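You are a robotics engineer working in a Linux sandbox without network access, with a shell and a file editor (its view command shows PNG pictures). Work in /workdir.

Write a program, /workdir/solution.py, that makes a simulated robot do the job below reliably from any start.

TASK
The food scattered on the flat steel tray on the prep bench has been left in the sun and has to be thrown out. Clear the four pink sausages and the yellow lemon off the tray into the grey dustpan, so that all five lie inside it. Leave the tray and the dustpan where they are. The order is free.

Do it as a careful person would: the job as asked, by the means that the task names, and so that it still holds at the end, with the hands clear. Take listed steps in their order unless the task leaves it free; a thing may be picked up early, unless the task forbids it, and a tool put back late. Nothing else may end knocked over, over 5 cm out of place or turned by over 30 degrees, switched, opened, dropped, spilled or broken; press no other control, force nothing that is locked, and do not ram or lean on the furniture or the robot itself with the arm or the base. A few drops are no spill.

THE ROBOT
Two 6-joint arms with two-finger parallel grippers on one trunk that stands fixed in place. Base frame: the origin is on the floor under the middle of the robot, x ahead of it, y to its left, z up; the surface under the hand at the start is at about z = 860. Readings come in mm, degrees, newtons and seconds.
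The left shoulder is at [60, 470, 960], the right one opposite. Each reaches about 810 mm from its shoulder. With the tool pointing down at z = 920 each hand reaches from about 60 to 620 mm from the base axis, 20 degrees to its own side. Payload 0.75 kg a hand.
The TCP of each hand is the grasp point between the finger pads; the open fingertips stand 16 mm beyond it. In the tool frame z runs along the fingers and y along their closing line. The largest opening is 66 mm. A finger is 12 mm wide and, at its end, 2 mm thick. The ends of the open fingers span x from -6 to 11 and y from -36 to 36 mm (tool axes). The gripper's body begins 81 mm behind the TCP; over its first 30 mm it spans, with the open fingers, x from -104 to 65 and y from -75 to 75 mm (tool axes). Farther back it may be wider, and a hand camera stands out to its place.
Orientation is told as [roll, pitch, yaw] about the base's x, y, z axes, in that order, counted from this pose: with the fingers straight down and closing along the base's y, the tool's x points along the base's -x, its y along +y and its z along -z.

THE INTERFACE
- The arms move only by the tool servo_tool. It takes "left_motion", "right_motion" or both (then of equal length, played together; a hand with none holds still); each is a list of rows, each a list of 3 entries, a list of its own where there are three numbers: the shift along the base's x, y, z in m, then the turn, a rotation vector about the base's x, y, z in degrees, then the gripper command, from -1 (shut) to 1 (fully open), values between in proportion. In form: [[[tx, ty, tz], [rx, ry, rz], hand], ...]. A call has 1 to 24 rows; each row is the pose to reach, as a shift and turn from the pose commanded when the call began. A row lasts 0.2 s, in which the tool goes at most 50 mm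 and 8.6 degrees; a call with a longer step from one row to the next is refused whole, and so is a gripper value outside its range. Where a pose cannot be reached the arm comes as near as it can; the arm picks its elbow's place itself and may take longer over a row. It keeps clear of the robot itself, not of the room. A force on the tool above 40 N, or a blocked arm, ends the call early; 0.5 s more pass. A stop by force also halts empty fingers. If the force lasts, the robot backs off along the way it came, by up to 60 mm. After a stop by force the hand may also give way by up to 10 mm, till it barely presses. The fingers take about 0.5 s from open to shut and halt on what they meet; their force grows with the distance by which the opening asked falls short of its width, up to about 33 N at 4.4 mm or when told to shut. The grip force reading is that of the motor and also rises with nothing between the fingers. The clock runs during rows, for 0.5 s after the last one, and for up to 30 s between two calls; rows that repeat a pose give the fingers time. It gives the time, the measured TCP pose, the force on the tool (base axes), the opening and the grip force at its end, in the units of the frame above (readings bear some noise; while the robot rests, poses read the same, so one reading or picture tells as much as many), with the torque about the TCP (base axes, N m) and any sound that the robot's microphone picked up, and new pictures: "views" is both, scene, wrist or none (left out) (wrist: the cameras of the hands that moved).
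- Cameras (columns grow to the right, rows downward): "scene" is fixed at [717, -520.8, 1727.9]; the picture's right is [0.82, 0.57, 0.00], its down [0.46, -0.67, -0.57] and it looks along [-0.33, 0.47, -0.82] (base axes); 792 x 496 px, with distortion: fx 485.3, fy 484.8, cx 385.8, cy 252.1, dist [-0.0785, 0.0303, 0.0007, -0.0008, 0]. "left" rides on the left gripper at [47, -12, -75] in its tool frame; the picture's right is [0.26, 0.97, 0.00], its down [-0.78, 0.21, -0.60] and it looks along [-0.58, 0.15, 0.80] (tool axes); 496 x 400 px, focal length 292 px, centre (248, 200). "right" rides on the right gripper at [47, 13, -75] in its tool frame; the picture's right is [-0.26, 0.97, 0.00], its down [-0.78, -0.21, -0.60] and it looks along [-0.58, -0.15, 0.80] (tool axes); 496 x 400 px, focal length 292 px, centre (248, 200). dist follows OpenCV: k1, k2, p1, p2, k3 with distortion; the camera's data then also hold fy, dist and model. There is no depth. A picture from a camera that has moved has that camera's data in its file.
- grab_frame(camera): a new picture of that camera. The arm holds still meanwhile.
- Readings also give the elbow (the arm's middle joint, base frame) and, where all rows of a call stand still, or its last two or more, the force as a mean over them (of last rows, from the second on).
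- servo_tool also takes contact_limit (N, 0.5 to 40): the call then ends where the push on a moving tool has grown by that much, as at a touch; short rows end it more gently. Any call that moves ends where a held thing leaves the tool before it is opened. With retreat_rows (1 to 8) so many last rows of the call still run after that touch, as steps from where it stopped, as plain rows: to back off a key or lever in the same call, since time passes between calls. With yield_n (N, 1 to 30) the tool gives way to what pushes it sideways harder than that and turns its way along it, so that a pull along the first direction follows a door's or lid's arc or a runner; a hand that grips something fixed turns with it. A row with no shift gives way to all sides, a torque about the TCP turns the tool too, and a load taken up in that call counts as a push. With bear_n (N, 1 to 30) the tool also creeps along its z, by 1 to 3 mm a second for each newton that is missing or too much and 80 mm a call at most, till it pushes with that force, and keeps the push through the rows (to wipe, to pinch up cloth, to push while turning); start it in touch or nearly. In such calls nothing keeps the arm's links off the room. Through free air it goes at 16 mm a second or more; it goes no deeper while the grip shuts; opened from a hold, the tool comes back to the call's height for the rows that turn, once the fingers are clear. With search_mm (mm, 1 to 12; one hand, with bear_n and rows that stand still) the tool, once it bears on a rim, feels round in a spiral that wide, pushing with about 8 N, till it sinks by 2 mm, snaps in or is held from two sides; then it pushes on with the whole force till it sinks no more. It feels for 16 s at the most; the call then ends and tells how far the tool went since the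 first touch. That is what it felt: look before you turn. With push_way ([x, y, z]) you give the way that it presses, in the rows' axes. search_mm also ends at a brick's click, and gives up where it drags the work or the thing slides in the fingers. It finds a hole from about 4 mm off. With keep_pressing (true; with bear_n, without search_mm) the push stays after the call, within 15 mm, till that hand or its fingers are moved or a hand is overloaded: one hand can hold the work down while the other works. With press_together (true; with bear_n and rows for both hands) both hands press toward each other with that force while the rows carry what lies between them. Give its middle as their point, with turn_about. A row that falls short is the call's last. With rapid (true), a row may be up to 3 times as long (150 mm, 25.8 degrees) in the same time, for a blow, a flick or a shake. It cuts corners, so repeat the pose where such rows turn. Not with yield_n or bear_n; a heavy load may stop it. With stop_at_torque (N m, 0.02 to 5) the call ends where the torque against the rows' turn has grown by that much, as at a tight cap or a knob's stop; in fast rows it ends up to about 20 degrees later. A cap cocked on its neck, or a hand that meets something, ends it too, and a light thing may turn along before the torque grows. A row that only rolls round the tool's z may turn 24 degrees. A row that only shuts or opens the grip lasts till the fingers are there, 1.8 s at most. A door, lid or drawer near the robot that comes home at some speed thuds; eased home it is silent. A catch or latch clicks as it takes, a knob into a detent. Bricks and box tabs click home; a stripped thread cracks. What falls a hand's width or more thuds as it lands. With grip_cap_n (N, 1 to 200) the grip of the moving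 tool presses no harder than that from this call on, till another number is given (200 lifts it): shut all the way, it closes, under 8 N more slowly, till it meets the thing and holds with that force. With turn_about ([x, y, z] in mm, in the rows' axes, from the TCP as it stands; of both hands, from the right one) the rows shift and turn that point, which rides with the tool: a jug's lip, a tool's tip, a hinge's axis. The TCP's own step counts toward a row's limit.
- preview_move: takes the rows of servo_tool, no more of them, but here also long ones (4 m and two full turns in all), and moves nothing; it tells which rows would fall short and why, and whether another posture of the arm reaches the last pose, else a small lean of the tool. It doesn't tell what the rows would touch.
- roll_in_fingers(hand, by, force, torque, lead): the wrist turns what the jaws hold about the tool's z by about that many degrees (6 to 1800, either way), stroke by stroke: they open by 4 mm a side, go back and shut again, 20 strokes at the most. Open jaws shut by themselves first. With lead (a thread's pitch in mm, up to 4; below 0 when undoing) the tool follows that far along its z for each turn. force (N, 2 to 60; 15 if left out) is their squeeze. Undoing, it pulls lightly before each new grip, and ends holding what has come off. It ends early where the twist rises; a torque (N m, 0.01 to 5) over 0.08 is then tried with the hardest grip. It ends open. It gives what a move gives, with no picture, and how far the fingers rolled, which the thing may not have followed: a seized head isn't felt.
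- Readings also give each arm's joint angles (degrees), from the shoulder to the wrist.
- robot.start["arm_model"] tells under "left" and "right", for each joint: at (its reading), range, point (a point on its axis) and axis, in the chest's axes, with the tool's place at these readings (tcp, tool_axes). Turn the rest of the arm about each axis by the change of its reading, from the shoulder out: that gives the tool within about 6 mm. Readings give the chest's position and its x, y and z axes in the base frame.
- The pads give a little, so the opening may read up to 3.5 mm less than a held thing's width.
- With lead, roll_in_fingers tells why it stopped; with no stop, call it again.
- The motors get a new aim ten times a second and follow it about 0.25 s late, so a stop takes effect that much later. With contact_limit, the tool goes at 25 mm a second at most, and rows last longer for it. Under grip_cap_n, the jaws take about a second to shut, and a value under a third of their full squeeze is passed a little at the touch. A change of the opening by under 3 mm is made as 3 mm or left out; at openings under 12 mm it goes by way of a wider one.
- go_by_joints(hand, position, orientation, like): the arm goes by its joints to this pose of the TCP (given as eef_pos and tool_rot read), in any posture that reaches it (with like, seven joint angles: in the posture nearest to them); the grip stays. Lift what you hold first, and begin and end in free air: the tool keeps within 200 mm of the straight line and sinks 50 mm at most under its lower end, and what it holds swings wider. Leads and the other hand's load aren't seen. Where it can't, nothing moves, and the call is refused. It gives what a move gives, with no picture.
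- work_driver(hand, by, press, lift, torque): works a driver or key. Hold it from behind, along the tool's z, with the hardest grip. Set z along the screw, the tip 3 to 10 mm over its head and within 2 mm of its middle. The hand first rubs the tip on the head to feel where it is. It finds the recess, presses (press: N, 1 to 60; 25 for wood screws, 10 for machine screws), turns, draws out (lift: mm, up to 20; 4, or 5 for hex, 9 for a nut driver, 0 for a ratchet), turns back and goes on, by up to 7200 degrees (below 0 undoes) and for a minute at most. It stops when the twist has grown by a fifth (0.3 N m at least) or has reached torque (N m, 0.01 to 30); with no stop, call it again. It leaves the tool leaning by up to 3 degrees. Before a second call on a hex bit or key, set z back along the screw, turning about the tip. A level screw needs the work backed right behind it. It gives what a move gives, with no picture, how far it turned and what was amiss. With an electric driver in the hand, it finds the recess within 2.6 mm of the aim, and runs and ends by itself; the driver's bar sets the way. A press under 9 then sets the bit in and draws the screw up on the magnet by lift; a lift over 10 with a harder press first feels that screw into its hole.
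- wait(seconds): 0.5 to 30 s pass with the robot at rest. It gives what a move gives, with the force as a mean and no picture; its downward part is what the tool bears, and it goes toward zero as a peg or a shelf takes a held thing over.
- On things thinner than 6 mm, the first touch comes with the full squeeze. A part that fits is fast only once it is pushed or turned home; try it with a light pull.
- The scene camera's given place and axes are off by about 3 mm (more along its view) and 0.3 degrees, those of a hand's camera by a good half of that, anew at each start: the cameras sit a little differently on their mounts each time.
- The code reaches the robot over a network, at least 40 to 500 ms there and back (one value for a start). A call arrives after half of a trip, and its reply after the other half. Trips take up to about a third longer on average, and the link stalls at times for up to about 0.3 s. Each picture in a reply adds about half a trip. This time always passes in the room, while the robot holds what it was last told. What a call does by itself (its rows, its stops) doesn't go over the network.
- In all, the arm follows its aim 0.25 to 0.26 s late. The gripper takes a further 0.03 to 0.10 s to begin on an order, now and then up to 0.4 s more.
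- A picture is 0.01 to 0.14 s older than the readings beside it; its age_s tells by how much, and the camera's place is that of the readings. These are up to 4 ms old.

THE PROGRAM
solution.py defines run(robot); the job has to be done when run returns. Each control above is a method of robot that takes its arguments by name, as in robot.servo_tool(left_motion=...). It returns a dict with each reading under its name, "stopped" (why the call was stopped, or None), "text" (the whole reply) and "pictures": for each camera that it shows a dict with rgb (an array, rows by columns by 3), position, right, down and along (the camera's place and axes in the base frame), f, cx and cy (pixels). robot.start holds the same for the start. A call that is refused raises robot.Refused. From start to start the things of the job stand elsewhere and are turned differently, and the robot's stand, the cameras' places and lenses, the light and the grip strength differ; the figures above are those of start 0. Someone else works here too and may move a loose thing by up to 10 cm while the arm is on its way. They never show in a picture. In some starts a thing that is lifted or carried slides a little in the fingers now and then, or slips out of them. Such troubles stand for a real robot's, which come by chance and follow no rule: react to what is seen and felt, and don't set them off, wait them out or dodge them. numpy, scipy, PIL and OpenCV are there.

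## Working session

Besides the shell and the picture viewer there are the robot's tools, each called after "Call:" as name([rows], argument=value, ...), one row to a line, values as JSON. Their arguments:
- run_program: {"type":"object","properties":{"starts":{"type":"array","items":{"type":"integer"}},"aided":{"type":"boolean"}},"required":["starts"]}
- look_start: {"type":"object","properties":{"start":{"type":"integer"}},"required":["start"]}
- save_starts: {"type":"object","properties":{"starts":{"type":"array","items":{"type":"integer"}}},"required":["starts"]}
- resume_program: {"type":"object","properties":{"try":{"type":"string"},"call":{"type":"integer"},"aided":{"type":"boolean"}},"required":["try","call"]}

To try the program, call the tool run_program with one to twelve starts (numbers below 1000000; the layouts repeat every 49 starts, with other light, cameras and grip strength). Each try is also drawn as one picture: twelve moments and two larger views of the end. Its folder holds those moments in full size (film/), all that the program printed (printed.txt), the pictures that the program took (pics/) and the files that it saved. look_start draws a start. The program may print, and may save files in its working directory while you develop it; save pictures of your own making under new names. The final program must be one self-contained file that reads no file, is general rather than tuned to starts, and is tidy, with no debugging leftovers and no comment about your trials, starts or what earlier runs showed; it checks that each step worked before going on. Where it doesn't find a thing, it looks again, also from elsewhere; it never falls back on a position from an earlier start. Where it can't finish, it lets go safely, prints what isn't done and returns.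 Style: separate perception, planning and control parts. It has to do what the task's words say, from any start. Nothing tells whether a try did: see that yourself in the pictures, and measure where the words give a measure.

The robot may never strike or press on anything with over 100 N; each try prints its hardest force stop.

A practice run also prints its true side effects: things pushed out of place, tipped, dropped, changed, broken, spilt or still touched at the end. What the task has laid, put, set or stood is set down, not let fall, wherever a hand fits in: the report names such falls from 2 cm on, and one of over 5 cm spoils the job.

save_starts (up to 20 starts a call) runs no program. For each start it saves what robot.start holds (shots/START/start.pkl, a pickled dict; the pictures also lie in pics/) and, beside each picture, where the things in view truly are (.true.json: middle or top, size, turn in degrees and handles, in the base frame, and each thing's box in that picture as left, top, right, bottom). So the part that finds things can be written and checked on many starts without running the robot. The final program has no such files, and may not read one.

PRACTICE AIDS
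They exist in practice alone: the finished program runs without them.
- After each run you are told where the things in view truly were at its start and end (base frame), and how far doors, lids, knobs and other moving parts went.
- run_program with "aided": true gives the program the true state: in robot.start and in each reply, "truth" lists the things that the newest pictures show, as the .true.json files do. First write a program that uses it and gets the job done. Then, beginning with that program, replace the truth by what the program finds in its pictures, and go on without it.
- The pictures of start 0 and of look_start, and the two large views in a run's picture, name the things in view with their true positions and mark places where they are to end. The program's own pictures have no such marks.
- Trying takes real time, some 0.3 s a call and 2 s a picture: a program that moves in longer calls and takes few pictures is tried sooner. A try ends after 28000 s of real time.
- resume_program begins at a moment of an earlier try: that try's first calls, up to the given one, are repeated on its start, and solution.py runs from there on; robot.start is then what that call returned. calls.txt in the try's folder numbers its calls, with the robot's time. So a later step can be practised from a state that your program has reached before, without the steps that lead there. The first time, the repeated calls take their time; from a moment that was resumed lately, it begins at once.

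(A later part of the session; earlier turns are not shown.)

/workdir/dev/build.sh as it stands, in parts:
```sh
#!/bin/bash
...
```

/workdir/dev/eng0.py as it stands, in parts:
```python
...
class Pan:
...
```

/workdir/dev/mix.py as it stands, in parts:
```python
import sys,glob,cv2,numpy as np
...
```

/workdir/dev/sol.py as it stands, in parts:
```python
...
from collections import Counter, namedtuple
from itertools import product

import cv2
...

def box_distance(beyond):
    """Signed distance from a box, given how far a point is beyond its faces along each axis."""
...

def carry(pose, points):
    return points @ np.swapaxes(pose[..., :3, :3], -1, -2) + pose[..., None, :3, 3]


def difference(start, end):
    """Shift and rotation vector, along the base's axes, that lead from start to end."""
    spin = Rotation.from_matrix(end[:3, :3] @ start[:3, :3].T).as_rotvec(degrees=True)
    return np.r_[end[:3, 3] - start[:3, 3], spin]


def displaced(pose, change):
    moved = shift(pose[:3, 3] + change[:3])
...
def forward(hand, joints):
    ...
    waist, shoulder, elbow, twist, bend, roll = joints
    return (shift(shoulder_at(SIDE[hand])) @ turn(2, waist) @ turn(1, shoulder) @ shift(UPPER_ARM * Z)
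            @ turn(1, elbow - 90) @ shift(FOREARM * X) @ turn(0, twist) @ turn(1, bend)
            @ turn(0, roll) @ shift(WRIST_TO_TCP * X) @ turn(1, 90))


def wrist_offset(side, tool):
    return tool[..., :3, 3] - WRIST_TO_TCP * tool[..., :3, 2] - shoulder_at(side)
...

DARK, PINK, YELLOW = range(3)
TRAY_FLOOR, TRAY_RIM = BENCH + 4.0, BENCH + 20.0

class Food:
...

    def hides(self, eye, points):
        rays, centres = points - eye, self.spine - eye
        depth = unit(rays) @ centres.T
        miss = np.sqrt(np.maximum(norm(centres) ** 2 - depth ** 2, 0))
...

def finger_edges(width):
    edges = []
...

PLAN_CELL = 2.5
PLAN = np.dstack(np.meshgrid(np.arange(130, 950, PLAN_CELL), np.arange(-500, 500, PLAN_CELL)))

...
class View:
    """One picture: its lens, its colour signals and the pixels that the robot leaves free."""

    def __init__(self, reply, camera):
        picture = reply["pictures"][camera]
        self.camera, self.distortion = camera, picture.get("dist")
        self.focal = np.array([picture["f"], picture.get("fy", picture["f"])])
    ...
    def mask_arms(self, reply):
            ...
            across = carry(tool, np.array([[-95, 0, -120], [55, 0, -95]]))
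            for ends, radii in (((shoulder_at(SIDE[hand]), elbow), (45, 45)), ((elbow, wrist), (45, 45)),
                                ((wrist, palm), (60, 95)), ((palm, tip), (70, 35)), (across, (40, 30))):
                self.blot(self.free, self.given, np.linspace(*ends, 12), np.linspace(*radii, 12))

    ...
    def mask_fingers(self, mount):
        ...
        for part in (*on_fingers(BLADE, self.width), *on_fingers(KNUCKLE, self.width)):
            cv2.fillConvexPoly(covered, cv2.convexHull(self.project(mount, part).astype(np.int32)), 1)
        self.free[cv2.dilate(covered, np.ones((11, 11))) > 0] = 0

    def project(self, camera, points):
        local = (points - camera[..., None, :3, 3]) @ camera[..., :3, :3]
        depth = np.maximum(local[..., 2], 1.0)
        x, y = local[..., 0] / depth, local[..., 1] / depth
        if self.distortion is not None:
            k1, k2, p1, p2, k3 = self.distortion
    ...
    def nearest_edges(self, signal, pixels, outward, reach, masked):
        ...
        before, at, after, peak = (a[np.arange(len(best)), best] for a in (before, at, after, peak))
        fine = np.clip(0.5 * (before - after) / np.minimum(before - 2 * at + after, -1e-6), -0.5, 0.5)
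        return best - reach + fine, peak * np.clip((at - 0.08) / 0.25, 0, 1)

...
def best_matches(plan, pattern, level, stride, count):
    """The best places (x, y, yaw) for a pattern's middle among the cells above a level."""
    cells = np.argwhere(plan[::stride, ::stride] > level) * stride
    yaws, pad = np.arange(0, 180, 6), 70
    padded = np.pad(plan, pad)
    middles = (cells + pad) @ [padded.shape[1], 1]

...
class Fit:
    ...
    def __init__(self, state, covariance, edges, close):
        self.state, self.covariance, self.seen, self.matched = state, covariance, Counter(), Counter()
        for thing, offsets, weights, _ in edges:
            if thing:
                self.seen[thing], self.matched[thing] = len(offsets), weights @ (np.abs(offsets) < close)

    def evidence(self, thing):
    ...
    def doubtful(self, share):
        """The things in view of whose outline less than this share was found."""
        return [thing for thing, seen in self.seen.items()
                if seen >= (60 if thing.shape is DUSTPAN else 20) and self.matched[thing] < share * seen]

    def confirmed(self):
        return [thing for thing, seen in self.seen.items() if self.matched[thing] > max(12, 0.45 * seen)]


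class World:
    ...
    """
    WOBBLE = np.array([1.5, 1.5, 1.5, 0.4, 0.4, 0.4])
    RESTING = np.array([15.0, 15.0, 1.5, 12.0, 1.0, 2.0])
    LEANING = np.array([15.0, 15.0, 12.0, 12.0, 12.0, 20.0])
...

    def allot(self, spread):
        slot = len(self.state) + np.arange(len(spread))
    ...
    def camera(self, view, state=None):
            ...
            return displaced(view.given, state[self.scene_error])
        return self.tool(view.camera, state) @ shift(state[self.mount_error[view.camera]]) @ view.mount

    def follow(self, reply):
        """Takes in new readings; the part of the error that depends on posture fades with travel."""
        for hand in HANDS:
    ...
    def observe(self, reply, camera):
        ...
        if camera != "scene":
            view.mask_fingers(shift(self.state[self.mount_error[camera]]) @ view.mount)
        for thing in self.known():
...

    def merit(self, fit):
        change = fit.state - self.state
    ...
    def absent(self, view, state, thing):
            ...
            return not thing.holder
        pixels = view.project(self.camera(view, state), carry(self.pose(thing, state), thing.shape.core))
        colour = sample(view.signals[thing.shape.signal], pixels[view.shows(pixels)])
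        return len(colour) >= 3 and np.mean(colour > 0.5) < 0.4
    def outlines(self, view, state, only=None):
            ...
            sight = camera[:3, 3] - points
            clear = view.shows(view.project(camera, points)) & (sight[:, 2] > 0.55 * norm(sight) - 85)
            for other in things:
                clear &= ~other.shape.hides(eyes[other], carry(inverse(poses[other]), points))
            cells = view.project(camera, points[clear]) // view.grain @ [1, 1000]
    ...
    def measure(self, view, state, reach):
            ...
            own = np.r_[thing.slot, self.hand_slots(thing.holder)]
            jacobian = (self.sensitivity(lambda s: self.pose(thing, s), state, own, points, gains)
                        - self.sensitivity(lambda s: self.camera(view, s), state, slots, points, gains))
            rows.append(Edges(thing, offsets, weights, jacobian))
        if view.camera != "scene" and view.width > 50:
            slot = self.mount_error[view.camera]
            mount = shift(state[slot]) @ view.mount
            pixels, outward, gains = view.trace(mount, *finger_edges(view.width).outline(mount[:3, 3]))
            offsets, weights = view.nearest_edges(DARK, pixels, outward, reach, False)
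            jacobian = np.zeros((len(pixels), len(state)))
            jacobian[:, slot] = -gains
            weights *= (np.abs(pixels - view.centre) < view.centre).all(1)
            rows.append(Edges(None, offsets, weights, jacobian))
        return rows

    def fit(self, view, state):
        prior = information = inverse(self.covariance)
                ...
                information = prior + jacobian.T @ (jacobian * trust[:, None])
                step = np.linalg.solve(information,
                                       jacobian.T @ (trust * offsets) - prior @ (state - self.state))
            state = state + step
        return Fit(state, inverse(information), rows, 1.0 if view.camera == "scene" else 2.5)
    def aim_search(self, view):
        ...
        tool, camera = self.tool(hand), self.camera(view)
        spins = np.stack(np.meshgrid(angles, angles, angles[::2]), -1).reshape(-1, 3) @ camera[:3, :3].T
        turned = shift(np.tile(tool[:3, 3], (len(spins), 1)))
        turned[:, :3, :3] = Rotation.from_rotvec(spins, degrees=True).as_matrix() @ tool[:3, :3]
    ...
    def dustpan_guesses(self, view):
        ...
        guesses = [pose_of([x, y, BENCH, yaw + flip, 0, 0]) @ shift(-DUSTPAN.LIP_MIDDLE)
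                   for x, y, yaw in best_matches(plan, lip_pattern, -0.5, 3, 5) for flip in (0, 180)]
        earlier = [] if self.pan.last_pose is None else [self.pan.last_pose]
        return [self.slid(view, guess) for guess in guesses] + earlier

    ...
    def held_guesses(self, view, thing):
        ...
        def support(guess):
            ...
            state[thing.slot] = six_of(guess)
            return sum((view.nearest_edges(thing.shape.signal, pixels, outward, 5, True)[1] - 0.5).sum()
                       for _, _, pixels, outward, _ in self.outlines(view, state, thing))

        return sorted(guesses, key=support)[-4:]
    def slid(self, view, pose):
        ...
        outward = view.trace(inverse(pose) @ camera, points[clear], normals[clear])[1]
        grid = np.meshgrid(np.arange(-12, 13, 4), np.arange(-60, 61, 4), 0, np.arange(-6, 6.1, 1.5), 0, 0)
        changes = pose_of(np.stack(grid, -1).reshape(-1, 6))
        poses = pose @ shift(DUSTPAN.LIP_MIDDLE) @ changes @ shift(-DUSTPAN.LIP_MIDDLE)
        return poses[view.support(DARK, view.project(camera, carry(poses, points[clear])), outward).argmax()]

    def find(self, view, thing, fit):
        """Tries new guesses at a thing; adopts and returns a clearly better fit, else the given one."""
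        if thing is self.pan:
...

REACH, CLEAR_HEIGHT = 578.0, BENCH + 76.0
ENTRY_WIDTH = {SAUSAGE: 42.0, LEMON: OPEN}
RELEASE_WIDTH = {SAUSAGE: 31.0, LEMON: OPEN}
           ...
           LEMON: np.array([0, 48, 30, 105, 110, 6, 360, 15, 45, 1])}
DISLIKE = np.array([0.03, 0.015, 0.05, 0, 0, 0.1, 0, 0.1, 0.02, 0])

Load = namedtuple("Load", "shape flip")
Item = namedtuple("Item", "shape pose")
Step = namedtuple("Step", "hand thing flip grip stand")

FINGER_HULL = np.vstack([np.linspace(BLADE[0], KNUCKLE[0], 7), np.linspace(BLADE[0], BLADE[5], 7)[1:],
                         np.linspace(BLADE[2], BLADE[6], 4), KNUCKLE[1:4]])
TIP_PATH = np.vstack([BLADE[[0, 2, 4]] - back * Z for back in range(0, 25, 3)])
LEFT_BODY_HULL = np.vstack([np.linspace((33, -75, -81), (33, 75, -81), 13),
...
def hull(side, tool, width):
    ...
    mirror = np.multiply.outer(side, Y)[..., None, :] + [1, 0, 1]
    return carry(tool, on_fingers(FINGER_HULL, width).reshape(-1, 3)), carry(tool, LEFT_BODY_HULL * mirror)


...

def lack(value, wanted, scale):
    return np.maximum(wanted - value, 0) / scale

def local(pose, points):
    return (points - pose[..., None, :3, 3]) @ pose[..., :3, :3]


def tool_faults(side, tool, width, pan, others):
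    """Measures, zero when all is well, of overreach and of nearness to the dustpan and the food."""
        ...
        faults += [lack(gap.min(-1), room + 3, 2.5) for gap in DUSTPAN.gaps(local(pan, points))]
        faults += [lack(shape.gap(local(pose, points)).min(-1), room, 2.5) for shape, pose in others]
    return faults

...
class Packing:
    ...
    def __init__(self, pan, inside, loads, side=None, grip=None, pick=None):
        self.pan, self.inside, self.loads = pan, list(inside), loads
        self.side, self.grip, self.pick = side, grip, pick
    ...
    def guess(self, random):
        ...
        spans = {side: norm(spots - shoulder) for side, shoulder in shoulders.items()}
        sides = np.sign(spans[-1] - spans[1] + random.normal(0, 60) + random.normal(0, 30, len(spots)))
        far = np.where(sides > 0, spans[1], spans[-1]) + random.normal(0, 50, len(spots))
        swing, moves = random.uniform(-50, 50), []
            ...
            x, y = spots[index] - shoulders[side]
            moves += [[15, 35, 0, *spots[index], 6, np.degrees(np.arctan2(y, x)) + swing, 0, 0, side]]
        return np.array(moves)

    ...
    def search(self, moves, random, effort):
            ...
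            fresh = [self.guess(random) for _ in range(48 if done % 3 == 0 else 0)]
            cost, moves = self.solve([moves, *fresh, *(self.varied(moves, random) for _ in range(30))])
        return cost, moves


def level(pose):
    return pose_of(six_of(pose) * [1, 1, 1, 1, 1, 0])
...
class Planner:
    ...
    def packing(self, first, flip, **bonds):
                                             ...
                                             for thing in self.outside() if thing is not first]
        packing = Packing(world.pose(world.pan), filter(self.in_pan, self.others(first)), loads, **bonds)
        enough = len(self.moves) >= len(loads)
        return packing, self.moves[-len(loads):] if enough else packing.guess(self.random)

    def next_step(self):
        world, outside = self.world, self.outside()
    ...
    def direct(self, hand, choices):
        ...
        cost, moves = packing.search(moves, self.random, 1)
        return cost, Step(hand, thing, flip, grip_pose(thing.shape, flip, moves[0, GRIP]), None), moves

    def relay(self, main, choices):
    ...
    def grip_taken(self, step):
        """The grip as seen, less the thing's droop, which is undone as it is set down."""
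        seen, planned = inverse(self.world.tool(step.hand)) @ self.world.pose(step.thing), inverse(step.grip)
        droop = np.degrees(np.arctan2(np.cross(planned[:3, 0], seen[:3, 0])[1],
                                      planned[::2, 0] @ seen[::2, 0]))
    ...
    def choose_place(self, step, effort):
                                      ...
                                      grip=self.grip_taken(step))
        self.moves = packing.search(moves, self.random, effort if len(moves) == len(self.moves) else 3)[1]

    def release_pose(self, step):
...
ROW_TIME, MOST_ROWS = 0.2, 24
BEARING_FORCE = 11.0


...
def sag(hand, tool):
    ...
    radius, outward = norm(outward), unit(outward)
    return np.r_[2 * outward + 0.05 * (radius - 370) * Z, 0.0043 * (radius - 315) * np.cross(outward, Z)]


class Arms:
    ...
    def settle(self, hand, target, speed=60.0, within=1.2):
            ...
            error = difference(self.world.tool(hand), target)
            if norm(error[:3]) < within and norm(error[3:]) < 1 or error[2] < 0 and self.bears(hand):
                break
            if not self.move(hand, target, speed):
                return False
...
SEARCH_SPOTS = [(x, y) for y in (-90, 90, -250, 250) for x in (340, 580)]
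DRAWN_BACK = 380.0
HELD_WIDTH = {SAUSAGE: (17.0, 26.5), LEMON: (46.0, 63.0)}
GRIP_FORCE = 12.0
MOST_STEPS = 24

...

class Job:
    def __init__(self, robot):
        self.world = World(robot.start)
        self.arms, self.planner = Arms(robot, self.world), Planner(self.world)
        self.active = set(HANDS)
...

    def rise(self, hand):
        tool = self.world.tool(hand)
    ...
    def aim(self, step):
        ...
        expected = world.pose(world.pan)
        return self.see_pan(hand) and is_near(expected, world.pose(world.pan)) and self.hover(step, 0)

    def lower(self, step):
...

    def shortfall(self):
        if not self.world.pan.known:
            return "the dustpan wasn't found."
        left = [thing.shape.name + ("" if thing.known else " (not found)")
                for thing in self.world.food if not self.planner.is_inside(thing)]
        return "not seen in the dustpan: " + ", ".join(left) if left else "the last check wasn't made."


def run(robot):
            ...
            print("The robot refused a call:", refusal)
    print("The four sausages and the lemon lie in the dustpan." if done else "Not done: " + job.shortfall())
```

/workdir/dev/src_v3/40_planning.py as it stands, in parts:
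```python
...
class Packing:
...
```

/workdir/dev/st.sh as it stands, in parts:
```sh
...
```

```bash
cd /workdir/dev; cp sol.py sol_old.py; cat > tidy.py <<'EOF'
def sub(f,*pairs):
    p=[x for x in __import__('glob').glob('src/'+f+'*')][0]; s=open(p).read()
    for a,b in zip(pairs[::2],pairs[1::2]):
        assert s.count(a)==1,(f,a,s.count(a)); s=s.replace(a,b)
    open(p,'w').write(s)
def doc(sig,text,ind=4): return sig+'\n', sig+'\n'+' '*ind+'"""'+text+'"""\n'
sub('10',
'''    return (shift(shoulder_at(SIDE[hand])) @ turn(2, waist) @ turn(1, shoulder) @ shift(UPPER_ARM * Z)
            @ turn(1, elbow - 90) @ shift(FOREARM * X) @ turn(0, twist) @ turn(1, bend)
            @ turn(0, roll) @ shift(WRIST_TO_TCP * X) @ turn(1, 90))
''','''    return (shift(shoulder_at(SIDE[hand])) @ turn(2, waist) @ turn(1, shoulder)
            @ shift(UPPER_ARM * Z) @ turn(1, elbow - 90) @ shift(FOREARM * X) @ turn(0, twist)
            @ turn(1, bend) @ turn(0, roll) @ shift(WRIST_TO_TCP * X) @ turn(1, 90))
''',
'''def carry(pose, points):
    return points @ np.swapaxes(pose[..., :3, :3], -1, -2) + pose[..., None, :3, 3]
''','''def carry(pose, points):
    """Points given in a pose's own frame, as seen from outside."""
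    return points @ np.swapaxes(pose[..., :3, :3], -1, -2) + pose[..., None, :3, 3]


def local(pose, points):
    """The converse of carry."""
    return (points - pose[..., None, :3, 3]) @ pose[..., :3, :3]
''',
*doc('def wrist_offset(side, tool):','Where the wrist is, from the shoulder, at this pose of the tool.'),
*doc('def displaced(pose, change):','The converse of difference.'))
sub('20',
'DARK, PINK, YELLOW = range(3)\n','DARK, PINK, YELLOW = range(3)  # the colour signals by which shapes are seen\n',
'''    def hides(self, eye, points):
        rays, centres''','''    def hides(self, eye, points):
        """Which points the body hides from the eye."""
        rays, centres''',
*doc('def finger_edges(width):','The edges of the fingertips that the hand\'s own camera sees.'))
sub('30',
'''PLAN_CELL = 2.5
''','''# The grid on the bench onto which pictures are unwarped for a search.
PLAN_CELL = 2.5
''',
'''    """One picture: its lens, its colour signals and the pixels that the robot leaves free."""
''','''    """One picture: its lens, its colour signals and the pixels that the robot leaves free.

    The signals serve to find edges; the tints, which are stricter, to search for food.
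    """
''',
'''            for ends, radii in (((shoulder_at(SIDE[hand]), elbow), (45, 45)), ((elbow, wrist), (45, 45)),
                                ((wrist, palm), (60, 95)), ((palm, tip), (70, 35)), (across, (40, 30))):
''','''            links = (((shoulder_at(SIDE[hand]), elbow), (45, 45)), ((elbow, wrist), (45, 45)),
                     ((wrist, palm), (60, 95)), ((palm, tip), (70, 35)), (across, (40, 30)))
            for ends, radii in links:
''',
'''            cv2.fillConvexPoly(covered, cv2.convexHull(self.project(mount, part).astype(np.int32)), 1)
''','''            corners = self.project(mount, part).astype(np.int32)
            cv2.fillConvexPoly(covered, cv2.convexHull(corners), 1)
''',
'''        local = (points - camera[..., None, :3, 3]) @ camera[..., :3, :3]
        depth = np.maximum(local[..., 2], 1.0)
        x, y = local[..., 0] / depth, local[..., 1] / depth
''','''        rays = local(camera, points)
        depth = np.maximum(rays[..., 2], 1.0)
        x, y = rays[..., 0] / depth, rays[..., 1] / depth
''',
'''        fine = np.clip(0.5 * (before - after) / np.minimum(before - 2 * at + after, -1e-6), -0.5, 0.5)
''','''        curvature = np.minimum(before - 2 * at + after, -1e-6)
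        fine = np.clip(0.5 * (before - after) / curvature, -0.5, 0.5)
''',
'''    """The best places (x, y, yaw) for a pattern's middle among the cells above a level."""
''','''    """The best places (x, y, yaw) for a pattern's middle among the cells above a level.

    A pattern scores a place by the plan's means over rectangles (x0, x1, y0, y1) around it.
    """
''',
'''        self.state, self.covariance, self.seen, self.matched = state, covariance, Counter(), Counter()
        for thing, offsets, weights, _ in edges:
            if thing:
                self.seen[thing], self.matched[thing] = len(offsets), weights @ (np.abs(offsets) < close)
''','''        self.state, self.covariance = state, covariance
        self.seen, self.matched = Counter(), Counter()
        for thing, offsets, weights, _ in edges:
            if thing:
                self.seen[thing] = len(offsets)
                self.matched[thing] = weights @ (np.abs(offsets) < close)
''',
'''                if seen >= (60 if thing.shape is DUSTPAN else 20) and self.matched[thing] < share * seen]
''','''                if seen >= (60 if thing.shape is DUSTPAN else 20)
                and self.matched[thing] < share * seen]
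''',
'''        return [thing for thing, seen in self.seen.items() if self.matched[thing] > max(12, 0.45 * seen)]
''','''        return [thing for thing, seen in self.seen.items()
                if self.matched[thing] > max(12, 0.45 * seen)]
''',
'''    """
    WOBBLE = ''','''    """
    # Standard deviations of a pose's six numbers: at first, and what looks and handling add.
    WOBBLE = ''',
*doc('    def allot(self, spread):','Adds numbers to the state; returns their indices.',8),
*doc('    def merit(self, fit):','How much of the picture a fit explains, less how unlikely its state is.',8),
*doc('    def fit(self, view, state):','Refines a state against the picture, seeking edges ever closer to the outlines.',8),
'''        return self.tool(view.camera, state) @ shift(state[self.mount_error[view.camera]]) @ view.mount
''','''        return self.tool(view.camera, state) @ self.mount(view, state)

    def mount(self, view, state):
        """A hand camera's true pose in its tool's frame."""
        return shift(state[self.mount_error[view.camera]]) @ view.mount
''',
'view.mask_fingers(shift(self.state[self.mount_error[camera]]) @ view.mount)','view.mask_fingers(self.mount(view, self.state))',
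'"""Takes in new readings; the part of the error that depends on posture fades with travel."""','"""Takes in new readings; the error that depends on posture fades with travel."""',
'''        pixels = view.project(self.camera(view, state), carry(self.pose(thing, state), thing.shape.core))
''','''        core = carry(self.pose(thing, state), thing.shape.core)
        pixels = view.project(self.camera(view, state), core)
''',
'''            clear = view.shows(view.project(camera, points)) & (sight[:, 2] > 0.55 * norm(sight) - 85)
''','''            steep = sight[:, 2] > 0.55 * norm(sight) - 85
            clear = steep & view.shows(view.project(camera, points))
''',
'other.shape.hides(eyes[other], carry(inverse(poses[other]), points))','other.shape.hides(eyes[other], local(poses[other], points))',
'''            jacobian = (self.sensitivity(lambda s: self.pose(thing, s), state, own, points, gains)
                        - self.sensitivity(lambda s: self.camera(view, s), state, slots, points, gains))
            rows.append(Edges(thing, offsets, weights, jacobian))
        if view.camera != "scene" and view.width > 50:
            slot = self.mount_error[view.camera]
            mount = shift(state[slot]) @ view.mount
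            pixels, outward, gains = view.trace(mount, *finger_edges(view.width).outline(mount[:3, 3]))
            offsets, weights = view.nearest_edges(DARK, pixels, outward, reach, False)
            jacobian = np.zeros((len(pixels), len(state)))
            jacobian[:, slot] = -gains
            weights *= (np.abs(pixels - view.centre) < view.centre).all(1)
            rows.append(Edges(None, offsets, weights, jacobian))
        return rows
''','''            by_thing = self.sensitivity(partial(self.pose, thing), state, own, points, gains)
            by_camera = self.sensitivity(partial(self.camera, view), state, slots, points, gains)
            rows.append(Edges(thing, offsets, weights, by_thing - by_camera))
        if view.camera != "scene" and view.width > 50:
            rows.append(self.measure_fingers(view, state, reach))
        return rows

    def measure_fingers(self, view, state, reach):
        mount = self.mount(view, state)
        pixels, outward, gains = view.trace(mount, *finger_edges(view.width).outline(mount[:3, 3]))
        offsets, weights = view.nearest_edges(DARK, pixels, outward, reach, False)
        weights *= (np.abs(pixels - view.centre) < view.centre).all(1)
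        jacobian = np.zeros((len(pixels), len(state)))
        jacobian[:, self.mount_error[view.camera]] = -gains
        return Edges(None, offsets, weights, jacobian)
''',
'''                step = np.linalg.solve(information,
                                       jacobian.T @ (trust * offsets) - prior @ (state - self.state))
''','''                pull = jacobian.T @ (trust * offsets) - prior @ (state - self.state)
                step = np.linalg.solve(information, pull)
''',
'''        spins = np.stack(np.meshgrid(angles, angles, angles[::2]), -1).reshape(-1, 3) @ camera[:3, :3].T
''','''        spins = combinations(angles, angles, angles[::2]) @ camera[:3, :3].T
''',
'''                   for x, y, yaw in best_matches(plan, lip_pattern, -0.5, 3, 5) for flip in (0, 180)]
''','''                   for x, y, yaw in best_matches(plan, lip_pattern, -0.5, 3, 5)
                   for flip in (0, 180)]
''',
'''            return sum((view.nearest_edges(thing.shape.signal, pixels, outward, 5, True)[1] - 0.5).sum()
                       for _, _, pixels, outward, _ in self.outlines(view, state, thing))
''','''            weights = [view.nearest_edges(thing.shape.signal, pixels, outward, 5, True)[1]
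                       for _, _, pixels, outward, _ in self.outlines(view, state, thing)]
            return np.sum(np.subtract(weights, 0.5))
''',
'''        grid = np.meshgrid(np.arange(-12, 13, 4), np.arange(-60, 61, 4), 0, np.arange(-6, 6.1, 1.5), 0, 0)
        changes = pose_of(np.stack(grid, -1).reshape(-1, 6))
''','''        along, across, yaws = range(-12, 13, 4), range(-60, 61, 4), np.arange(-6, 6.1, 1.5)
        changes = pose_of(combinations(along, across, 0, yaws, 0, 0))
''',
'''        return poses[view.support(DARK, view.project(camera, carry(poses, points[clear])), outward).argmax()]
''','''        pixels = view.project(camera, carry(poses, points[clear]))
        return poses[view.support(DARK, pixels, outward).argmax()]
''',
'"""Tries new guesses at a thing; adopts and returns a clearly better fit, else the given one."""','"""Tries new guesses at a thing; adopts and returns a clearly better fit, else this one."""')
sub('10','from itertools import product\n','from functools import partial\nfrom itertools import product\n',
'''def box_distance(''','''def combinations(*ranges):
    return np.stack(np.meshgrid(*ranges), -1).reshape(-1, len(ranges))


def box_distance(''')
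sub('40',
'''REACH, CLEAR_HEIGHT = 578.0, BENCH + 76.0
''','''REACH = 578.0  # from shoulder to wrist, with the elbow still a little bent
CLEAR_HEIGHT = BENCH + 76.0  # above the food and the dustpan's handle
''',
'''DISLIKE = np.array([0.03, 0.015, 0.05, 0, 0, 0.1, 0, 0.1, 0.02, 0])

Load''','''DISLIKE = np.array([0.03, 0.015, 0.05, 0, 0, 0.1, 0, 0.1, 0.02, 0])

# A flip, 0 or 180, tells which end of a thing points away from the hand.
Load''',
'''FINGER_HULL = np.vstack([np.linspace(BLADE[0], KNUCKLE[0], 7), np.linspace(BLADE[0], BLADE[5], 7)[1:],
''','''FINGER_HULL = np.vstack([np.linspace(BLADE[0], KNUCKLE[0], 7),
                         np.linspace(BLADE[0], BLADE[5], 7)[1:],
''',
'''    return carry(tool, on_fingers(FINGER_HULL, width).reshape(-1, 3)), carry(tool, LEFT_BODY_HULL * mirror)
''','''    fingers = on_fingers(FINGER_HULL, width).reshape(-1, 3)
    return carry(tool, fingers), carry(tool, LEFT_BODY_HULL * mirror)
''',
'''def local(pose, points):
    return (points - pose[..., None, :3, 3]) @ pose[..., :3, :3]


''','',
'''        faults += [lack(shape.gap(local(pose, points)).min(-1), room, 2.5) for shape, pose in others]
''','''        faults += [lack(shape.gap(local(at, points)).min(-1), room, 2.5) for shape, at in others]
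''',
'''        sides = np.sign(spans[-1] - spans[1] + random.normal(0, 60) + random.normal(0, 30, len(spots)))
''','''        chance = random.normal(0, 60) + random.normal(0, 30, len(spots))
        sides = np.sign(spans[-1] - spans[1] + chance)
''',
'''            moves += [[15, 35, 0, *spots[index], 6, np.degrees(np.arctan2(y, x)) + swing, 0, 0, side]]
''','''            heading = np.degrees(np.arctan2(y, x)) + swing
            moves.append([15, 35, 0, *spots[index], 6, heading, 0, 0, side])
''',
'''            cost, moves = self.solve([moves, *fresh, *(self.varied(moves, random) for _ in range(30))])
''','''            varied = [self.varied(moves, random) for _ in range(30)]
            cost, moves = self.solve([moves, *fresh, *varied])
''',
'''        packing = Packing(world.pose(world.pan), filter(self.in_pan, self.others(first)), loads, **bonds)
''','''        inside = [item for item in self.others(first) if self.in_pan(item)]
        packing = Packing(world.pose(world.pan), inside, loads, **bonds)
''',
'self.pan, self.inside, self.loads = pan, list(inside), loads','self.pan, self.inside, self.loads = pan, inside, loads',
'''        return cost, Step(hand, thing, flip, grip_pose(thing.shape, flip, moves[0, GRIP]), None), moves
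''','''        grip = grip_pose(thing.shape, flip, moves[0, GRIP])
        return cost, Step(hand, thing, flip, grip, None), moves
''',
'''        seen, planned = inverse(self.world.tool(step.hand)) @ self.world.pose(step.thing), inverse(step.grip)
''','''        seen = inverse(self.world.tool(step.hand)) @ self.world.pose(step.thing)
        planned = inverse(step.grip)
''',
'''        self.moves = packing.search(moves, self.random, effort if len(moves) == len(self.moves) else 3)[1]
''','''        effort = effort if len(moves) == len(self.moves) else 3
        _, self.moves = packing.search(moves, self.random, effort)
''',
*doc('    def next_step(self):','Plans the rest of the job anew and returns its first step.',8),
*doc('def level(pose):','The same pose without its roll.'),
*doc('def lack(value, wanted, scale):','By how many scales a value falls short.'))
sub('50',
'''    return np.r_[2 * outward + 0.05 * (radius - 370) * Z, 0.0043 * (radius - 315) * np.cross(outward, Z)]
''','''    return np.r_[2 * outward + 0.05 * (radius - 370) * Z,
                 0.0043 * (radius - 315) * np.cross(outward, Z)]
''',
'''            if norm(error[:3]) < within and norm(error[3:]) < 1 or error[2] < 0 and self.bears(hand):
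                break
''','''            there = norm(error[:3]) < within and norm(error[3:]) < 1
            if there or (error[2] < 0 and self.bears(hand)):
                break
''',
'BEARING_FORCE = 11.0\n','BEARING_FORCE = 11.0  # N\n')
sub('60',
'''DRAWN_BACK = 380.0
''','''DRAWN_BACK = 380.0  # the x to which a hand retreats when it hides the dustpan
''',
'GRIP_FORCE = 12.0\n','GRIP_FORCE = 12.0  # N\n',
'''class Job:
''','''class Job:
    """Moves the food piece by piece, and looks after each step whether it has worked."""

''',
*doc('    def rise(self, hand):','Lifts the hand clear of everything; tells whether nothing stopped it.',8),
'''        return self.see_pan(hand) and is_near(expected, world.pose(world.pan)) and self.hover(step, 0)
''','''        confirmed = self.see_pan(hand) and is_near(expected, world.pose(world.pan))
        return confirmed and self.hover(step, 0)
''',
'''    def shortfall(self):
        if not''','''    def shortfall(self):
        """What isn't done, in words."""
        if not''',
'''        return "not seen in the dustpan: " + ", ".join(left) if left else "the last check wasn't made."
''','''        if left:
            return "not seen in the dustpan: " + ", ".join(left) + "."
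        return "the last check wasn't made."
''',
'''    print("The four sausages and the lemon lie in the dustpan." if done else "Not done: " + job.shortfall())
''','''    if done:
        print("The four sausages and the lemon lie in the dustpan.")
    else:
        print("Not done:", job.shortfall())
''')
EOF
python3 tidy.py && ./build.sh && awk 'length > 100 {print FILENAME":"FNR": "$0}' src/*.py; wc -l sol.py; cat rp.py | head -30
```

```text
1682 sol.py
from sol import *; import pickle,glob,sys
from dbg import draw,sheet
np.set_printoptions(precision=1,suppress=True,linewidth=200)
def load(run,n):
    d=sorted(glob.glob('/workdir/runs/*'+run+'*'))[-1]
    st,cov,joints,flags,reply,pics=pickle.load(open(f'{d}/o{n:03d}.pkl','rb'));reply['pictures']=pics
    w=World(reply);w.state,w.covariance,w.joints=st,cov,joints
    for t,f in zip([w.pan]+w.food,flags):
        t.known,t.holder=f[:2]
        if len(f)>2: t.last_pose=f[2]
    return w,reply,list(pics)[0]
if __name__=='__main__':
    ims=[]
    for n in map(int,sys.argv[3:]):
        w,reply,cam=load(sys.argv[1],n);out=w.observe(reply,cam);v=View(reply,cam)
        if cam!='scene': v.mask_fingers(shift(w.state[w.mount_error[cam]])@v.mount)
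        f=w.fit(v,w.state);A=[w.pan]+w.food
        print(n,cam,''.join('+' if t in out else ('.' if t.known else 'X') for t in A),{A.index(t):f'{f.matched[t]:.0f}/{f.seen[t]}' for t in f.seen})
        im=draw(w,reply,cam);cv2.putText(im,str(n),(5,im.shape[0]-10),0,0.8,(255,255,0),2);ims.append(im)
    sheet(ims,int(sys.argv[2]))
```

```bash
cd /workdir/dev; cat > eq.py <<'EOF'
import os;os.environ['OMP_NUM_THREADS']='1'
import sol,sol_old,pickle,glob,numpy as np
def load(M,f):
    st,cov,joints,flags,reply,pics=pickle.load(open(f,'rb'));reply['pictures']=pics
    w=M.World(reply);w.state,w.covariance,w.joints=st,cov,joints
    for t,f in zip([w.pan]+w.food,flags): t.known,t.holder,t.last_pose=f
    return w,reply,list(pics)[0]
worst=0;n=0
for f in sorted(glob.glob('/workdir/runs/025_start113/o*.pkl'))[::2]:
    out=[]
    for M in (sol,sol_old):
        w,r,c=load(M,f);w.observe(r,c);o=[w.state]
        for t in w.food:
            if t.holder: o+=[np.ravel(w.held_guesses(M.View(r,c),t))]
        if f.endswith('013.pkl'):
            p=M.Planner(w);s=p.next_step();o+=[p.moves.ravel(),s.grip.ravel(),p.entry(s,66)]
        out.append(np.concatenate(o))
    worst=max(worst,np.abs(out[0]-out[1]).max());n+=1
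print(n,worst)
EOF
python3 eq.py; python3 - <<'EOF'
import ast,re
s=open('/workdir/dev/sol.py').read();t=ast.parse(s)
names=[n.name for n in ast.walk(t) if isinstance(n,(ast.FunctionDef,ast.ClassDef))]+[x.id for n in ast.walk(t) if isinstance(n,ast.Assign) for tg in n.targets for x in ast.walk(tg) if isinstance(x,ast.Name)]
print('unused:',sorted({n for n in names if len(re.findall(r'\b'+n+r'\b',s))<2}))
EOF
```

```text
44 7.364881700889466
unused: []
```

```bash
cd /workdir/dev; sed -i 's|    worst=max(worst,np.abs(out\[0\]-out\[1\]).max());n+=1|    d=np.abs(out[0]-out[1]);n+=1\n    if d.max()>1e-6: print(f[-8:],len(w.state),len(d),np.flatnonzero(d>1e-6)[[0,-1]],d.max())|' eq.py; python3 eq.py
```

```text
o013.pkl 72 140 [ 75 120] 7.364881700889466
44 0
```

```bash
cd /workdir/dev; cat > eq2.py <<'EOF'
exec(open('eq.py').read().split('worst=0')[0])
for n in (13,30):
  out=[]
  for M in (sol,sol_old):
    w,r,c=load(M,f'/workdir/runs/025_start113/o{n:03d}.pkl')
    p=M.Planner(w);s=p.next_step();out.append(np.concatenate([p.moves.ravel(),s.grip.ravel(),p.entry(s,66)]))
  print(np.abs(out[0]-out[1]).max())
ws=[]
for M in (sol,sol_old):
    w,r,c=load(M,f'/workdir/runs/025_start113/o013.pkl');w.observe(r,c);ws.append(w.state)
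print(np.abs(ws[0]-ws[1]).max())
EOF
python3 eq2.py
```

```text
0.0
0.0
6.252776074688882e-13
```

```bash
cd /workdir/dev; cat x8.py x5.py | head -50; ./build.sh trace.py x8.py
```

```text
# ---- fault injection: the outer sausages are first pushed against their neighbours
_sv = Job.survey
def _survey(j):
    _sv(j); w = j.world
    S = sorted([t for t in w.food if t.shape is SAUSAGE], key=lambda t: w.pose(t)[1, 3])
    for t, n, s in ((S[0], S[1], 1), (S[3], S[2], -1)):
        p, q = w.pose(t)[:3, 3], w.pose(n)[:3, 3]; h = "right" if s > 0 else "left"
        a = tool_pose([q[0], p[1] - s * 30, BENCH + 24], 90 * s); j.arms.opening[h] = 50
        j.travel(h, shift(70 * Z) @ a); j.arms.look(h); j.arms.settle(h, shift(25 * Z) @ a); j.arms.settle(h, a)
        b = shift([0, q[1] - s * 28 - a[1, 3], 0]) @ a
        j.arms.settle(h, b, 20); j.arms.move(h, shift([0, -s * 8, 70]) @ b, 60); j.park(h)
    for t in w.food: w.forget(t); t.last_pose = None
    T("PUSHED"); _sv(j)
Job.survey = _survey

# ---- fault injection: drop each thing once on the way
MOST_STEPS = 26
_low = Job.aim; _dropped = set()
def _lower(j, step):
    if step.thing in _dropped or step.stand is not None: return _low(j, step)
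    _dropped.add(step.thing); h = step.hand
    rnd = np.random.default_rng(int(abs(j.arms.robot.start['left_eef_pos'][0]) * 10) + len(_dropped))
    j.rise(h); j.arms.look(h); j.planner.choose_place(step, 0)
    a, b = j.world.tool(h), j.planner.raised(h, j.planner.release_pose(step))
    f = rnd.uniform(0.3, 0.85); j.arms.move(h, displaced(a, f * difference(a, b)), 110)
    T("DROP", step.thing.shape.name, round(f, 2), six_of(j.world.pose(step.thing)))
    j.arms.grip(h, OPEN)
    return False
Job.aim = _lower
```

Call:
run_program(starts=[118,120,121,123], aided=true)

```text
start 118: the program ran to its end; ended at 329 s after 207 calls; force stops 0; side effects: none; picture: runs/026_start118/film.png
truly, at the start (base frame, mm): lemon middle [340.0, 85.0, 892.0], turned 0.0 degrees; dustpan middle [679.0, 144.0, 892.0], turned -85.0 degrees; sausage middle [350.0, -40.0, 876.0], turned 2.0 degrees; sausage middle [360.0, 20.0, 876.0], turned -2.0 degrees; sausage middle [345.0, 145.0, 876.0], turned 2.0 degrees; sausage middle [350.0, 200.0, 876.0], turned 0.0 degrees; steel tray middle [350.0, 80.0, 870.0], turned -90.0 degrees; potato middle [370.0, 380.0, 886.0], turned 0.0 degrees
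truly, at the end (base frame, mm): lemon middle [614.0, 60.0, 892.0], turned -22.0 degrees; dustpan middle [679.0, 144.0, 892.0], turned -85.0 degrees; sausage middle [723.0, 77.0, 876.0], turned -34.0 degrees; sausage middle [622.0, 136.0, 876.0], turned -163.0 degrees; sausage middle [706.0, 133.0, 876.0], turned 10.0 degrees; sausage middle [666.0, 72.0, 876.0], turned -38.0 degrees; potato middle [370.0, 380.0, 886.0], turned 0.0 degrees; steel tray middle [350.0, 80.0, 870.0], turned -90.0 degrees; igniter button middle [500.0, -500.0, 812.0], slid to -0.0 (shut 0.0, open 6.0); small enamel baking dish middle [625.0, 425.0, 890.0], turned 0.0 degrees
truly, parts that move: dial turns from 0 (shut) to 355 (open) degrees: 0 at the start, 0 to 0 on the way, 0 at the end; igniter button slides from 0 (shut) to 6 (open) mm: -0 at the start, -0 to -0 on the way, -0 at the end
The four sausages and the lemon lie in the dustpan.

start 120: the program ran to its end; ended at 1196 s after 506 calls; force stops 0; side effects: none; picture: runs/026_start120/film.png
truly, at the start (base frame, mm): lemon middle [340.0, 35.0, 892.0], turned 0.0 degrees; dustpan middle [635.0, 21.0, 892.0], turned 91.0 degrees; sausage middle [350.0, -90.0, 876.0], turned 2.0 degrees; sausage middle [360.0, -30.0, 876.0], turned -2.0 degrees; sausage middle [345.0, 95.0, 876.0], turned 2.0 degrees; sausage middle [350.0, 150.0, 876.0], turned 0.0 degrees; steel tray middle [350.0, 30.0, 870.0], turned -90.0 degrees; potato middle [370.0, 330.0, 886.0], turned 0.0 degrees
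truly, at the end (base frame, mm): lemon middle [344.0, 41.0, 892.0], turned -1.0 degrees; dustpan middle [635.0, 21.0, 892.0], turned 91.0 degrees; sausage middle [350.0, -44.0, 876.0], turned 5.0 degrees; sausage middle [692.0, 46.0, 876.0], turned -39.0 degrees; sausage middle [670.0, 111.0, 876.0], turned 163.0 degrees; sausage middle [343.0, 113.0, 878.0], turned 5.0 degrees; potato middle [370.0, 330.0, 886.0], turned 0.0 degrees; steel tray middle [350.0, 30.0, 870.0], turned -90.0 degrees; small enamel baking dish middle [625.0, 375.0, 890.0], turned 0.0 degrees; berry bowl middle [570.0, 535.0, 894.0], turned -90.0 degrees; igniter button middle [500.0, -550.0, 812.0], slid to -0.0 (shut 0.0, open 6.0)
truly, parts that move: igniter button slides from 0 (shut) to 6 (open) mm: -0 at the start, -0 to -0 on the way, -0 at the end; dial turns from 0 (shut) to 355 (open) degrees: 0 at the start, 0 to 0 on the way, 0 at the end
Not done: not seen in the dustpan: lemon, sausage (not found), sausage.

start 121: the program ran to its end; ended at 403 s after 248 calls; force stops 0; side effects: none; picture: runs/026_start121/film.png
truly, at the start (base frame, mm): lemon middle [340.0, 35.0, 892.0], turned 0.0 degrees; dustpan middle [633.0, 9.0, 892.0], turned 88.0 degrees; sausage middle [350.0, -90.0, 876.0], turned 2.0 degrees; sausage middle [360.0, -30.0, 876.0], turned -2.0 degrees; sausage middle [345.0, 95.0, 876.0], turned 2.0 degrees; sausage middle [350.0, 150.0, 876.0], turned 0.0 degrees; steel tray middle [350.0, 30.0, 870.0], turned -90.0 degrees; potato middle [370.0, 330.0, 886.0], turned 0.0 degrees
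truly, at the end (base frame, mm): lemon middle [559.0, 94.0, 893.0], turned -49.0 degrees; dustpan middle [633.0, 10.0, 892.0], turned 88.0 degrees; sausage middle [690.0, 106.0, 877.0], turned -17.0 degrees; sausage middle [577.0, 16.0, 876.0], turned 160.0 degrees; sausage middle [646.0, 23.0, 876.0], turned -29.0 degrees; sausage middle [666.0, 74.0, 876.0], turned -21.0 degrees; potato middle [370.0, 330.0, 886.0], turned 0.0 degrees; steel tray middle [351.0, 30.0, 870.0], turned -90.0 degrees; small enamel baking dish middle [625.0, 375.0, 890.0], turned 0.0 degrees; igniter button middle [500.0, -550.0, 812.0], slid to -0.0 (shut 0.0, open 6.0)
truly, parts that move: igniter button slides from 0 (shut) to 6 (open) mm: -0 at the start, -0 to -0 on the way, -0 at the end; dial turns from 0 (shut) to 355 (open) degrees: 0 at the start, 0 to 0 on the way, 0 at the end
The four sausages and the lemon lie in the dustpan.

start 123: the program ran to its end; ended at 375 s after 222 calls; force stops 0; side effects: none; picture: runs/026_start123/film.png
truly, at the start (base frame, mm): lemon middle [340.0, 35.0, 892.0], turned 0.0 degrees; dustpan middle [662.0, 95.0, 892.0], turned -97.0 degrees; sausage middle [350.0, -90.0, 876.0], turned 2.0 degrees; sausage middle [360.0, -30.0, 876.0], turned -2.0 degrees; sausage middle [345.0, 95.0, 876.0], turned 2.0 degrees; sausage middle [350.0, 150.0, 876.0], turned 0.0 degrees; steel tray middle [350.0, 30.0, 870.0], turned -90.0 degrees; potato middle [370.0, 330.0, 886.0], turned 0.0 degrees
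truly, at the end (base frame, mm): lemon middle [593.0, 89.0, 892.0], turned 22.0 degrees; dustpan middle [662.0, 95.0, 892.0], turned -97.0 degrees; sausage middle [676.0, -6.0, 878.0], turned 7.0 degrees; sausage middle [591.0, 40.0, 876.0], turned 26.0 degrees; sausage middle [697.0, 58.0, 877.0], turned -36.0 degrees; sausage middle [631.0, 13.0, 876.0], turned 26.0 degrees; potato middle [370.0, 330.0, 886.0], turned 0.0 degrees; steel tray middle [350.0, 30.0, 870.0], turned -90.0 degrees; berry bowl middle [570.0, 535.0, 894.0], turned -90.0 degrees; small enamel baking dish middle [625.0, 375.0, 890.0], turned 0.0 degrees
truly, parts that move: dial turns from 0 (shut) to 355 (open) degrees: 0 at the start, 0 to 0 on the way, 0 at the end
The four sausages and the lemon lie in the dustpan.
```

```bash
cd /workdir/dev; python3 mv.py 026; ./st.sh 026; grep -E "^  look|^STEP|^VIEW|PUSHED|APPROACH ->" ../runs/026_start120/trace.txt | awk '/look/{printf " %s%s:%s",$2,substr($3,1,1),$6;next} /STEP/{printf "\nSTEP %s %s",$2,$4;next} /VIEW/{printf " V";next} {printf " [%s%s]",substr($1,1,1),$3}' | cut -c1-520 | head -16
```

```text
026_start118 6-7:l(5,-7,1) 6-7:s(-12,-9,0) 6-7:s(11,77,0) 7-8:s(4,9,0) 7-8:s(-5,-72,0) 16-17:s(5,0,0) 29-30:s(3,4,0) 43-44:s(2,3,0)
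026_start120 6-7:s(-12,-9,0) 6-7:s(10,77,0) 7-8:s(3,10,0) 7-8:s(-5,-71,0) 85-86:s(-4,2,2) 87-88:s(0,3,0) 87-88:s(1,4,1) 116-117:l(4,5,0) 117-118:s(1,3,1)
026_start121 6-7:s(-11,-9,0) 6-7:s(10,78,0) 7-8:s(2,9,0) 7-8:s(-5,-73,0) 16-17:s(1,4,0) 16-17:l(5,-7,1) 29-30:s(-1,6,0) 35-36:s(2,3,0) 41-42:s(3,3,0) 41-42:l(-3,5,-1) 54-55:s(-1,-4,0)
026_start123 6-7:l(6,-9,0) 6-7:s(-12,-10,0) 6-7:s(10,76,0) 7-8:s(3,7,0) 7-8:s(-5,-74,0) 15-16:s(2,-2,0) 16-17:s(3,-3,0) 30-31:s(0,5,1) 42-43:s(5,1,0) 43-44:s(1,-3,1) 55-56:l(3,3,0) 62-63:s(8,-4,0)
start118: | l s2 e(-4.5,34) 22.9 | l s4 e(-3.2,32) 22.7 | l s3  23.2 | l s1  22.1 | l l0  52.6
start120: | l s1 e(-4.2,34) MISS | l s1 e(-2.2,30) MISS | l s3 e(4.5,33) MISS | l s3 e(2.5,29) MISS | l s4 e(-0.5,33) 22.2 | l s2 e(2.0,28) MISS | l s3 e(0.0,28) MISS | l s1 e(-0.5,27) MISS | l s2 e(-2.0,29) 22.7 | l s3 e(0.0,28) MISS | l s3 e(0.0,28) MISS | l s1 e(0.0,28) MISS | l s3 e(0.0,28) MISS | l s1 e(0.0,28) MISS | l s3 e(0.0,28) MISS | l s1 e(0.0,28) MISS | l s3 e(0.0,28) MISS | l s1 e(0.0,28) MISS | l s3 e(0.0,28) MISS | l s1 e(0.0,28) MISS | l s3 e(0.0,28) MISS | l s1 e(0.0,28) MISS | l s3 e(0.0,28) MISS | l s1 e(0.0,28) MISS
start121: | l s3 e(2.0,33) 23.2 | l s2 e(2.2,38) 23.6 | l s1 e(-1.8,38) 22.4 | r s4 relay e(4.2,36) 22.4 | l s4  23.2 | l l0  53.2
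start123: | r s1 e(2.2,34) 23.3 | l s2 e(2.0,34) 22.6 | r s3 e(-4.5,34) 22.2 | r s4 e(-4.5,32) 22.6 | l l0  52.5
 1s:X+++++ 2l:++++.+ 3r:+++++. V 4l:++++++ V 5l:+..... 6r:.+++++ 7l:.+XX.+ [P] 8s:+++XXX V 9l:+++XXX V 10r:++++XX V 11r:+...XX V 12l:++++XX V 13l:+...XX V 14r:+...XX V 15r:....XX V 16l:+...XX V 17l:+...XX V 18r:+.++XX V 19r:+...XX V 20l:++++XX V 21l:+...XX V 22r:..+.XX V 23r:....XX V 24l:+...XX V 25l:+...XX V 26l:++++XX V 27l:+...XX 28s:++++XX V 29r:++++XX V 30r:+...XX V 31l:++.+XX V 32l:+...XX V 33r:+...XX V 34r:....XX V 35l:+...XX V 36l:+...XX V 37r:+.++XX V 38r:+...XX V 39l:++++XX V 40l:+...XX V 41r:..+.XX V 42r
STEP left 1 45l:++++XX 46l:..X+XX [AFalse] V 47r:++++XX 48s:++++XX V 49r:++++XX V 50r:+...XX V 51l:++++XX V 52l:+...XX V 53r:+...XX V 54r:....XX V 55l:+...XX V 56l:+...XX V 57r:+.++XX V 58r:+...XX V 59l:++++XX V 60l:+...XX V 61r:..+.XX V 62r:....XX V 63l:+...XX V 64l:+...XX
STEP left 1 65l:++++XX 66l:...+XX 67l:..X+XX [AFalse] V 68r:+++++X 69s:++++++ V 70l:++++++
STEP left 3 71l:++..++ 72l:.+..X. [AFalse] V 73l:++.+X+ 74s:++++++ V 75l:++.+++
STEP left 3 76l:++.X++ 77l:++.XX+ [AFalse] V 78r:++++X+ V 79l:++.+X+ 80s:++++++ V 81l:++++++
STEP left 4 82l:.+++++ 83l:.+.+++ 84l:....++ 85l:....++ 86l:....++ 87l:....++ [ATrue] 88l:....++ 89l:.+XX++ 90s:+++X.+ 91l:+..X.. 92l:+..X.. 93l:+..X.. V 94l:+..X.. V 95r:++++++
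STEP left 2 96l:++.++. 97l:.+X.X. 98l:.+XXX. [AFalse] V 99r:++++X+ V 100l:++.+X+ 101s:++++++ V 102l:++.++.
STEP left 3 103l:++..+. 104l:+..... 105l:+...X. [AFalse] V 106l:++.+X. 107s:++++++ V 108l:++.+++
STEP left 1 109l:++++.. 110l:..X+.. [AFalse] V 111r:++++++
STEP left 2 112l:.+.+.. 113l:.++++. 114l:.++++. 115l:.++++. 116l:.+++.. 117l:...+.. [ATrue] 118l:...... 119l:.++.+. 120s:+.++.+ 121l:+..+.+ 122l:+....X 123l:.....X V 124l:+..+.X V 125l:+..X.X 126s:+++++X V 127l:+..+.X V 128r:++++.+
STEP left 3 129l:++..+. 130l:+..... 131l:+...X. [AFalse] V 132l:++++X. 133s:++++++ V 134l:++++++
STEP left 3 135l:++..+. 136l:+...X. [AFalse] V 137l:++++X. 138s:++++++ V 139l:++++++
STEP left 1 140l:+++... 141l:.+X... [AFalse] V 142r:++++++
STEP left 3 143l:++..+. 144l:+...X. [AFalse] V 145l:++++X. 146s:++++++ V 147l:+++++.
STEP left 1 148l:+++... 149l:++X... [AFalse] V 150r:++++++
STEP left 3 151l:++..+. 152l:+...+. 153l:+...X. [AFalse] V 154l:++++X. 155s:++++++ V 156l:++++++
```

```bash
cd /workdir/dev; python3 mix.py 3 026_start120:4,12,46,72,131,136,141,10,8
```

```text
(no output)
```

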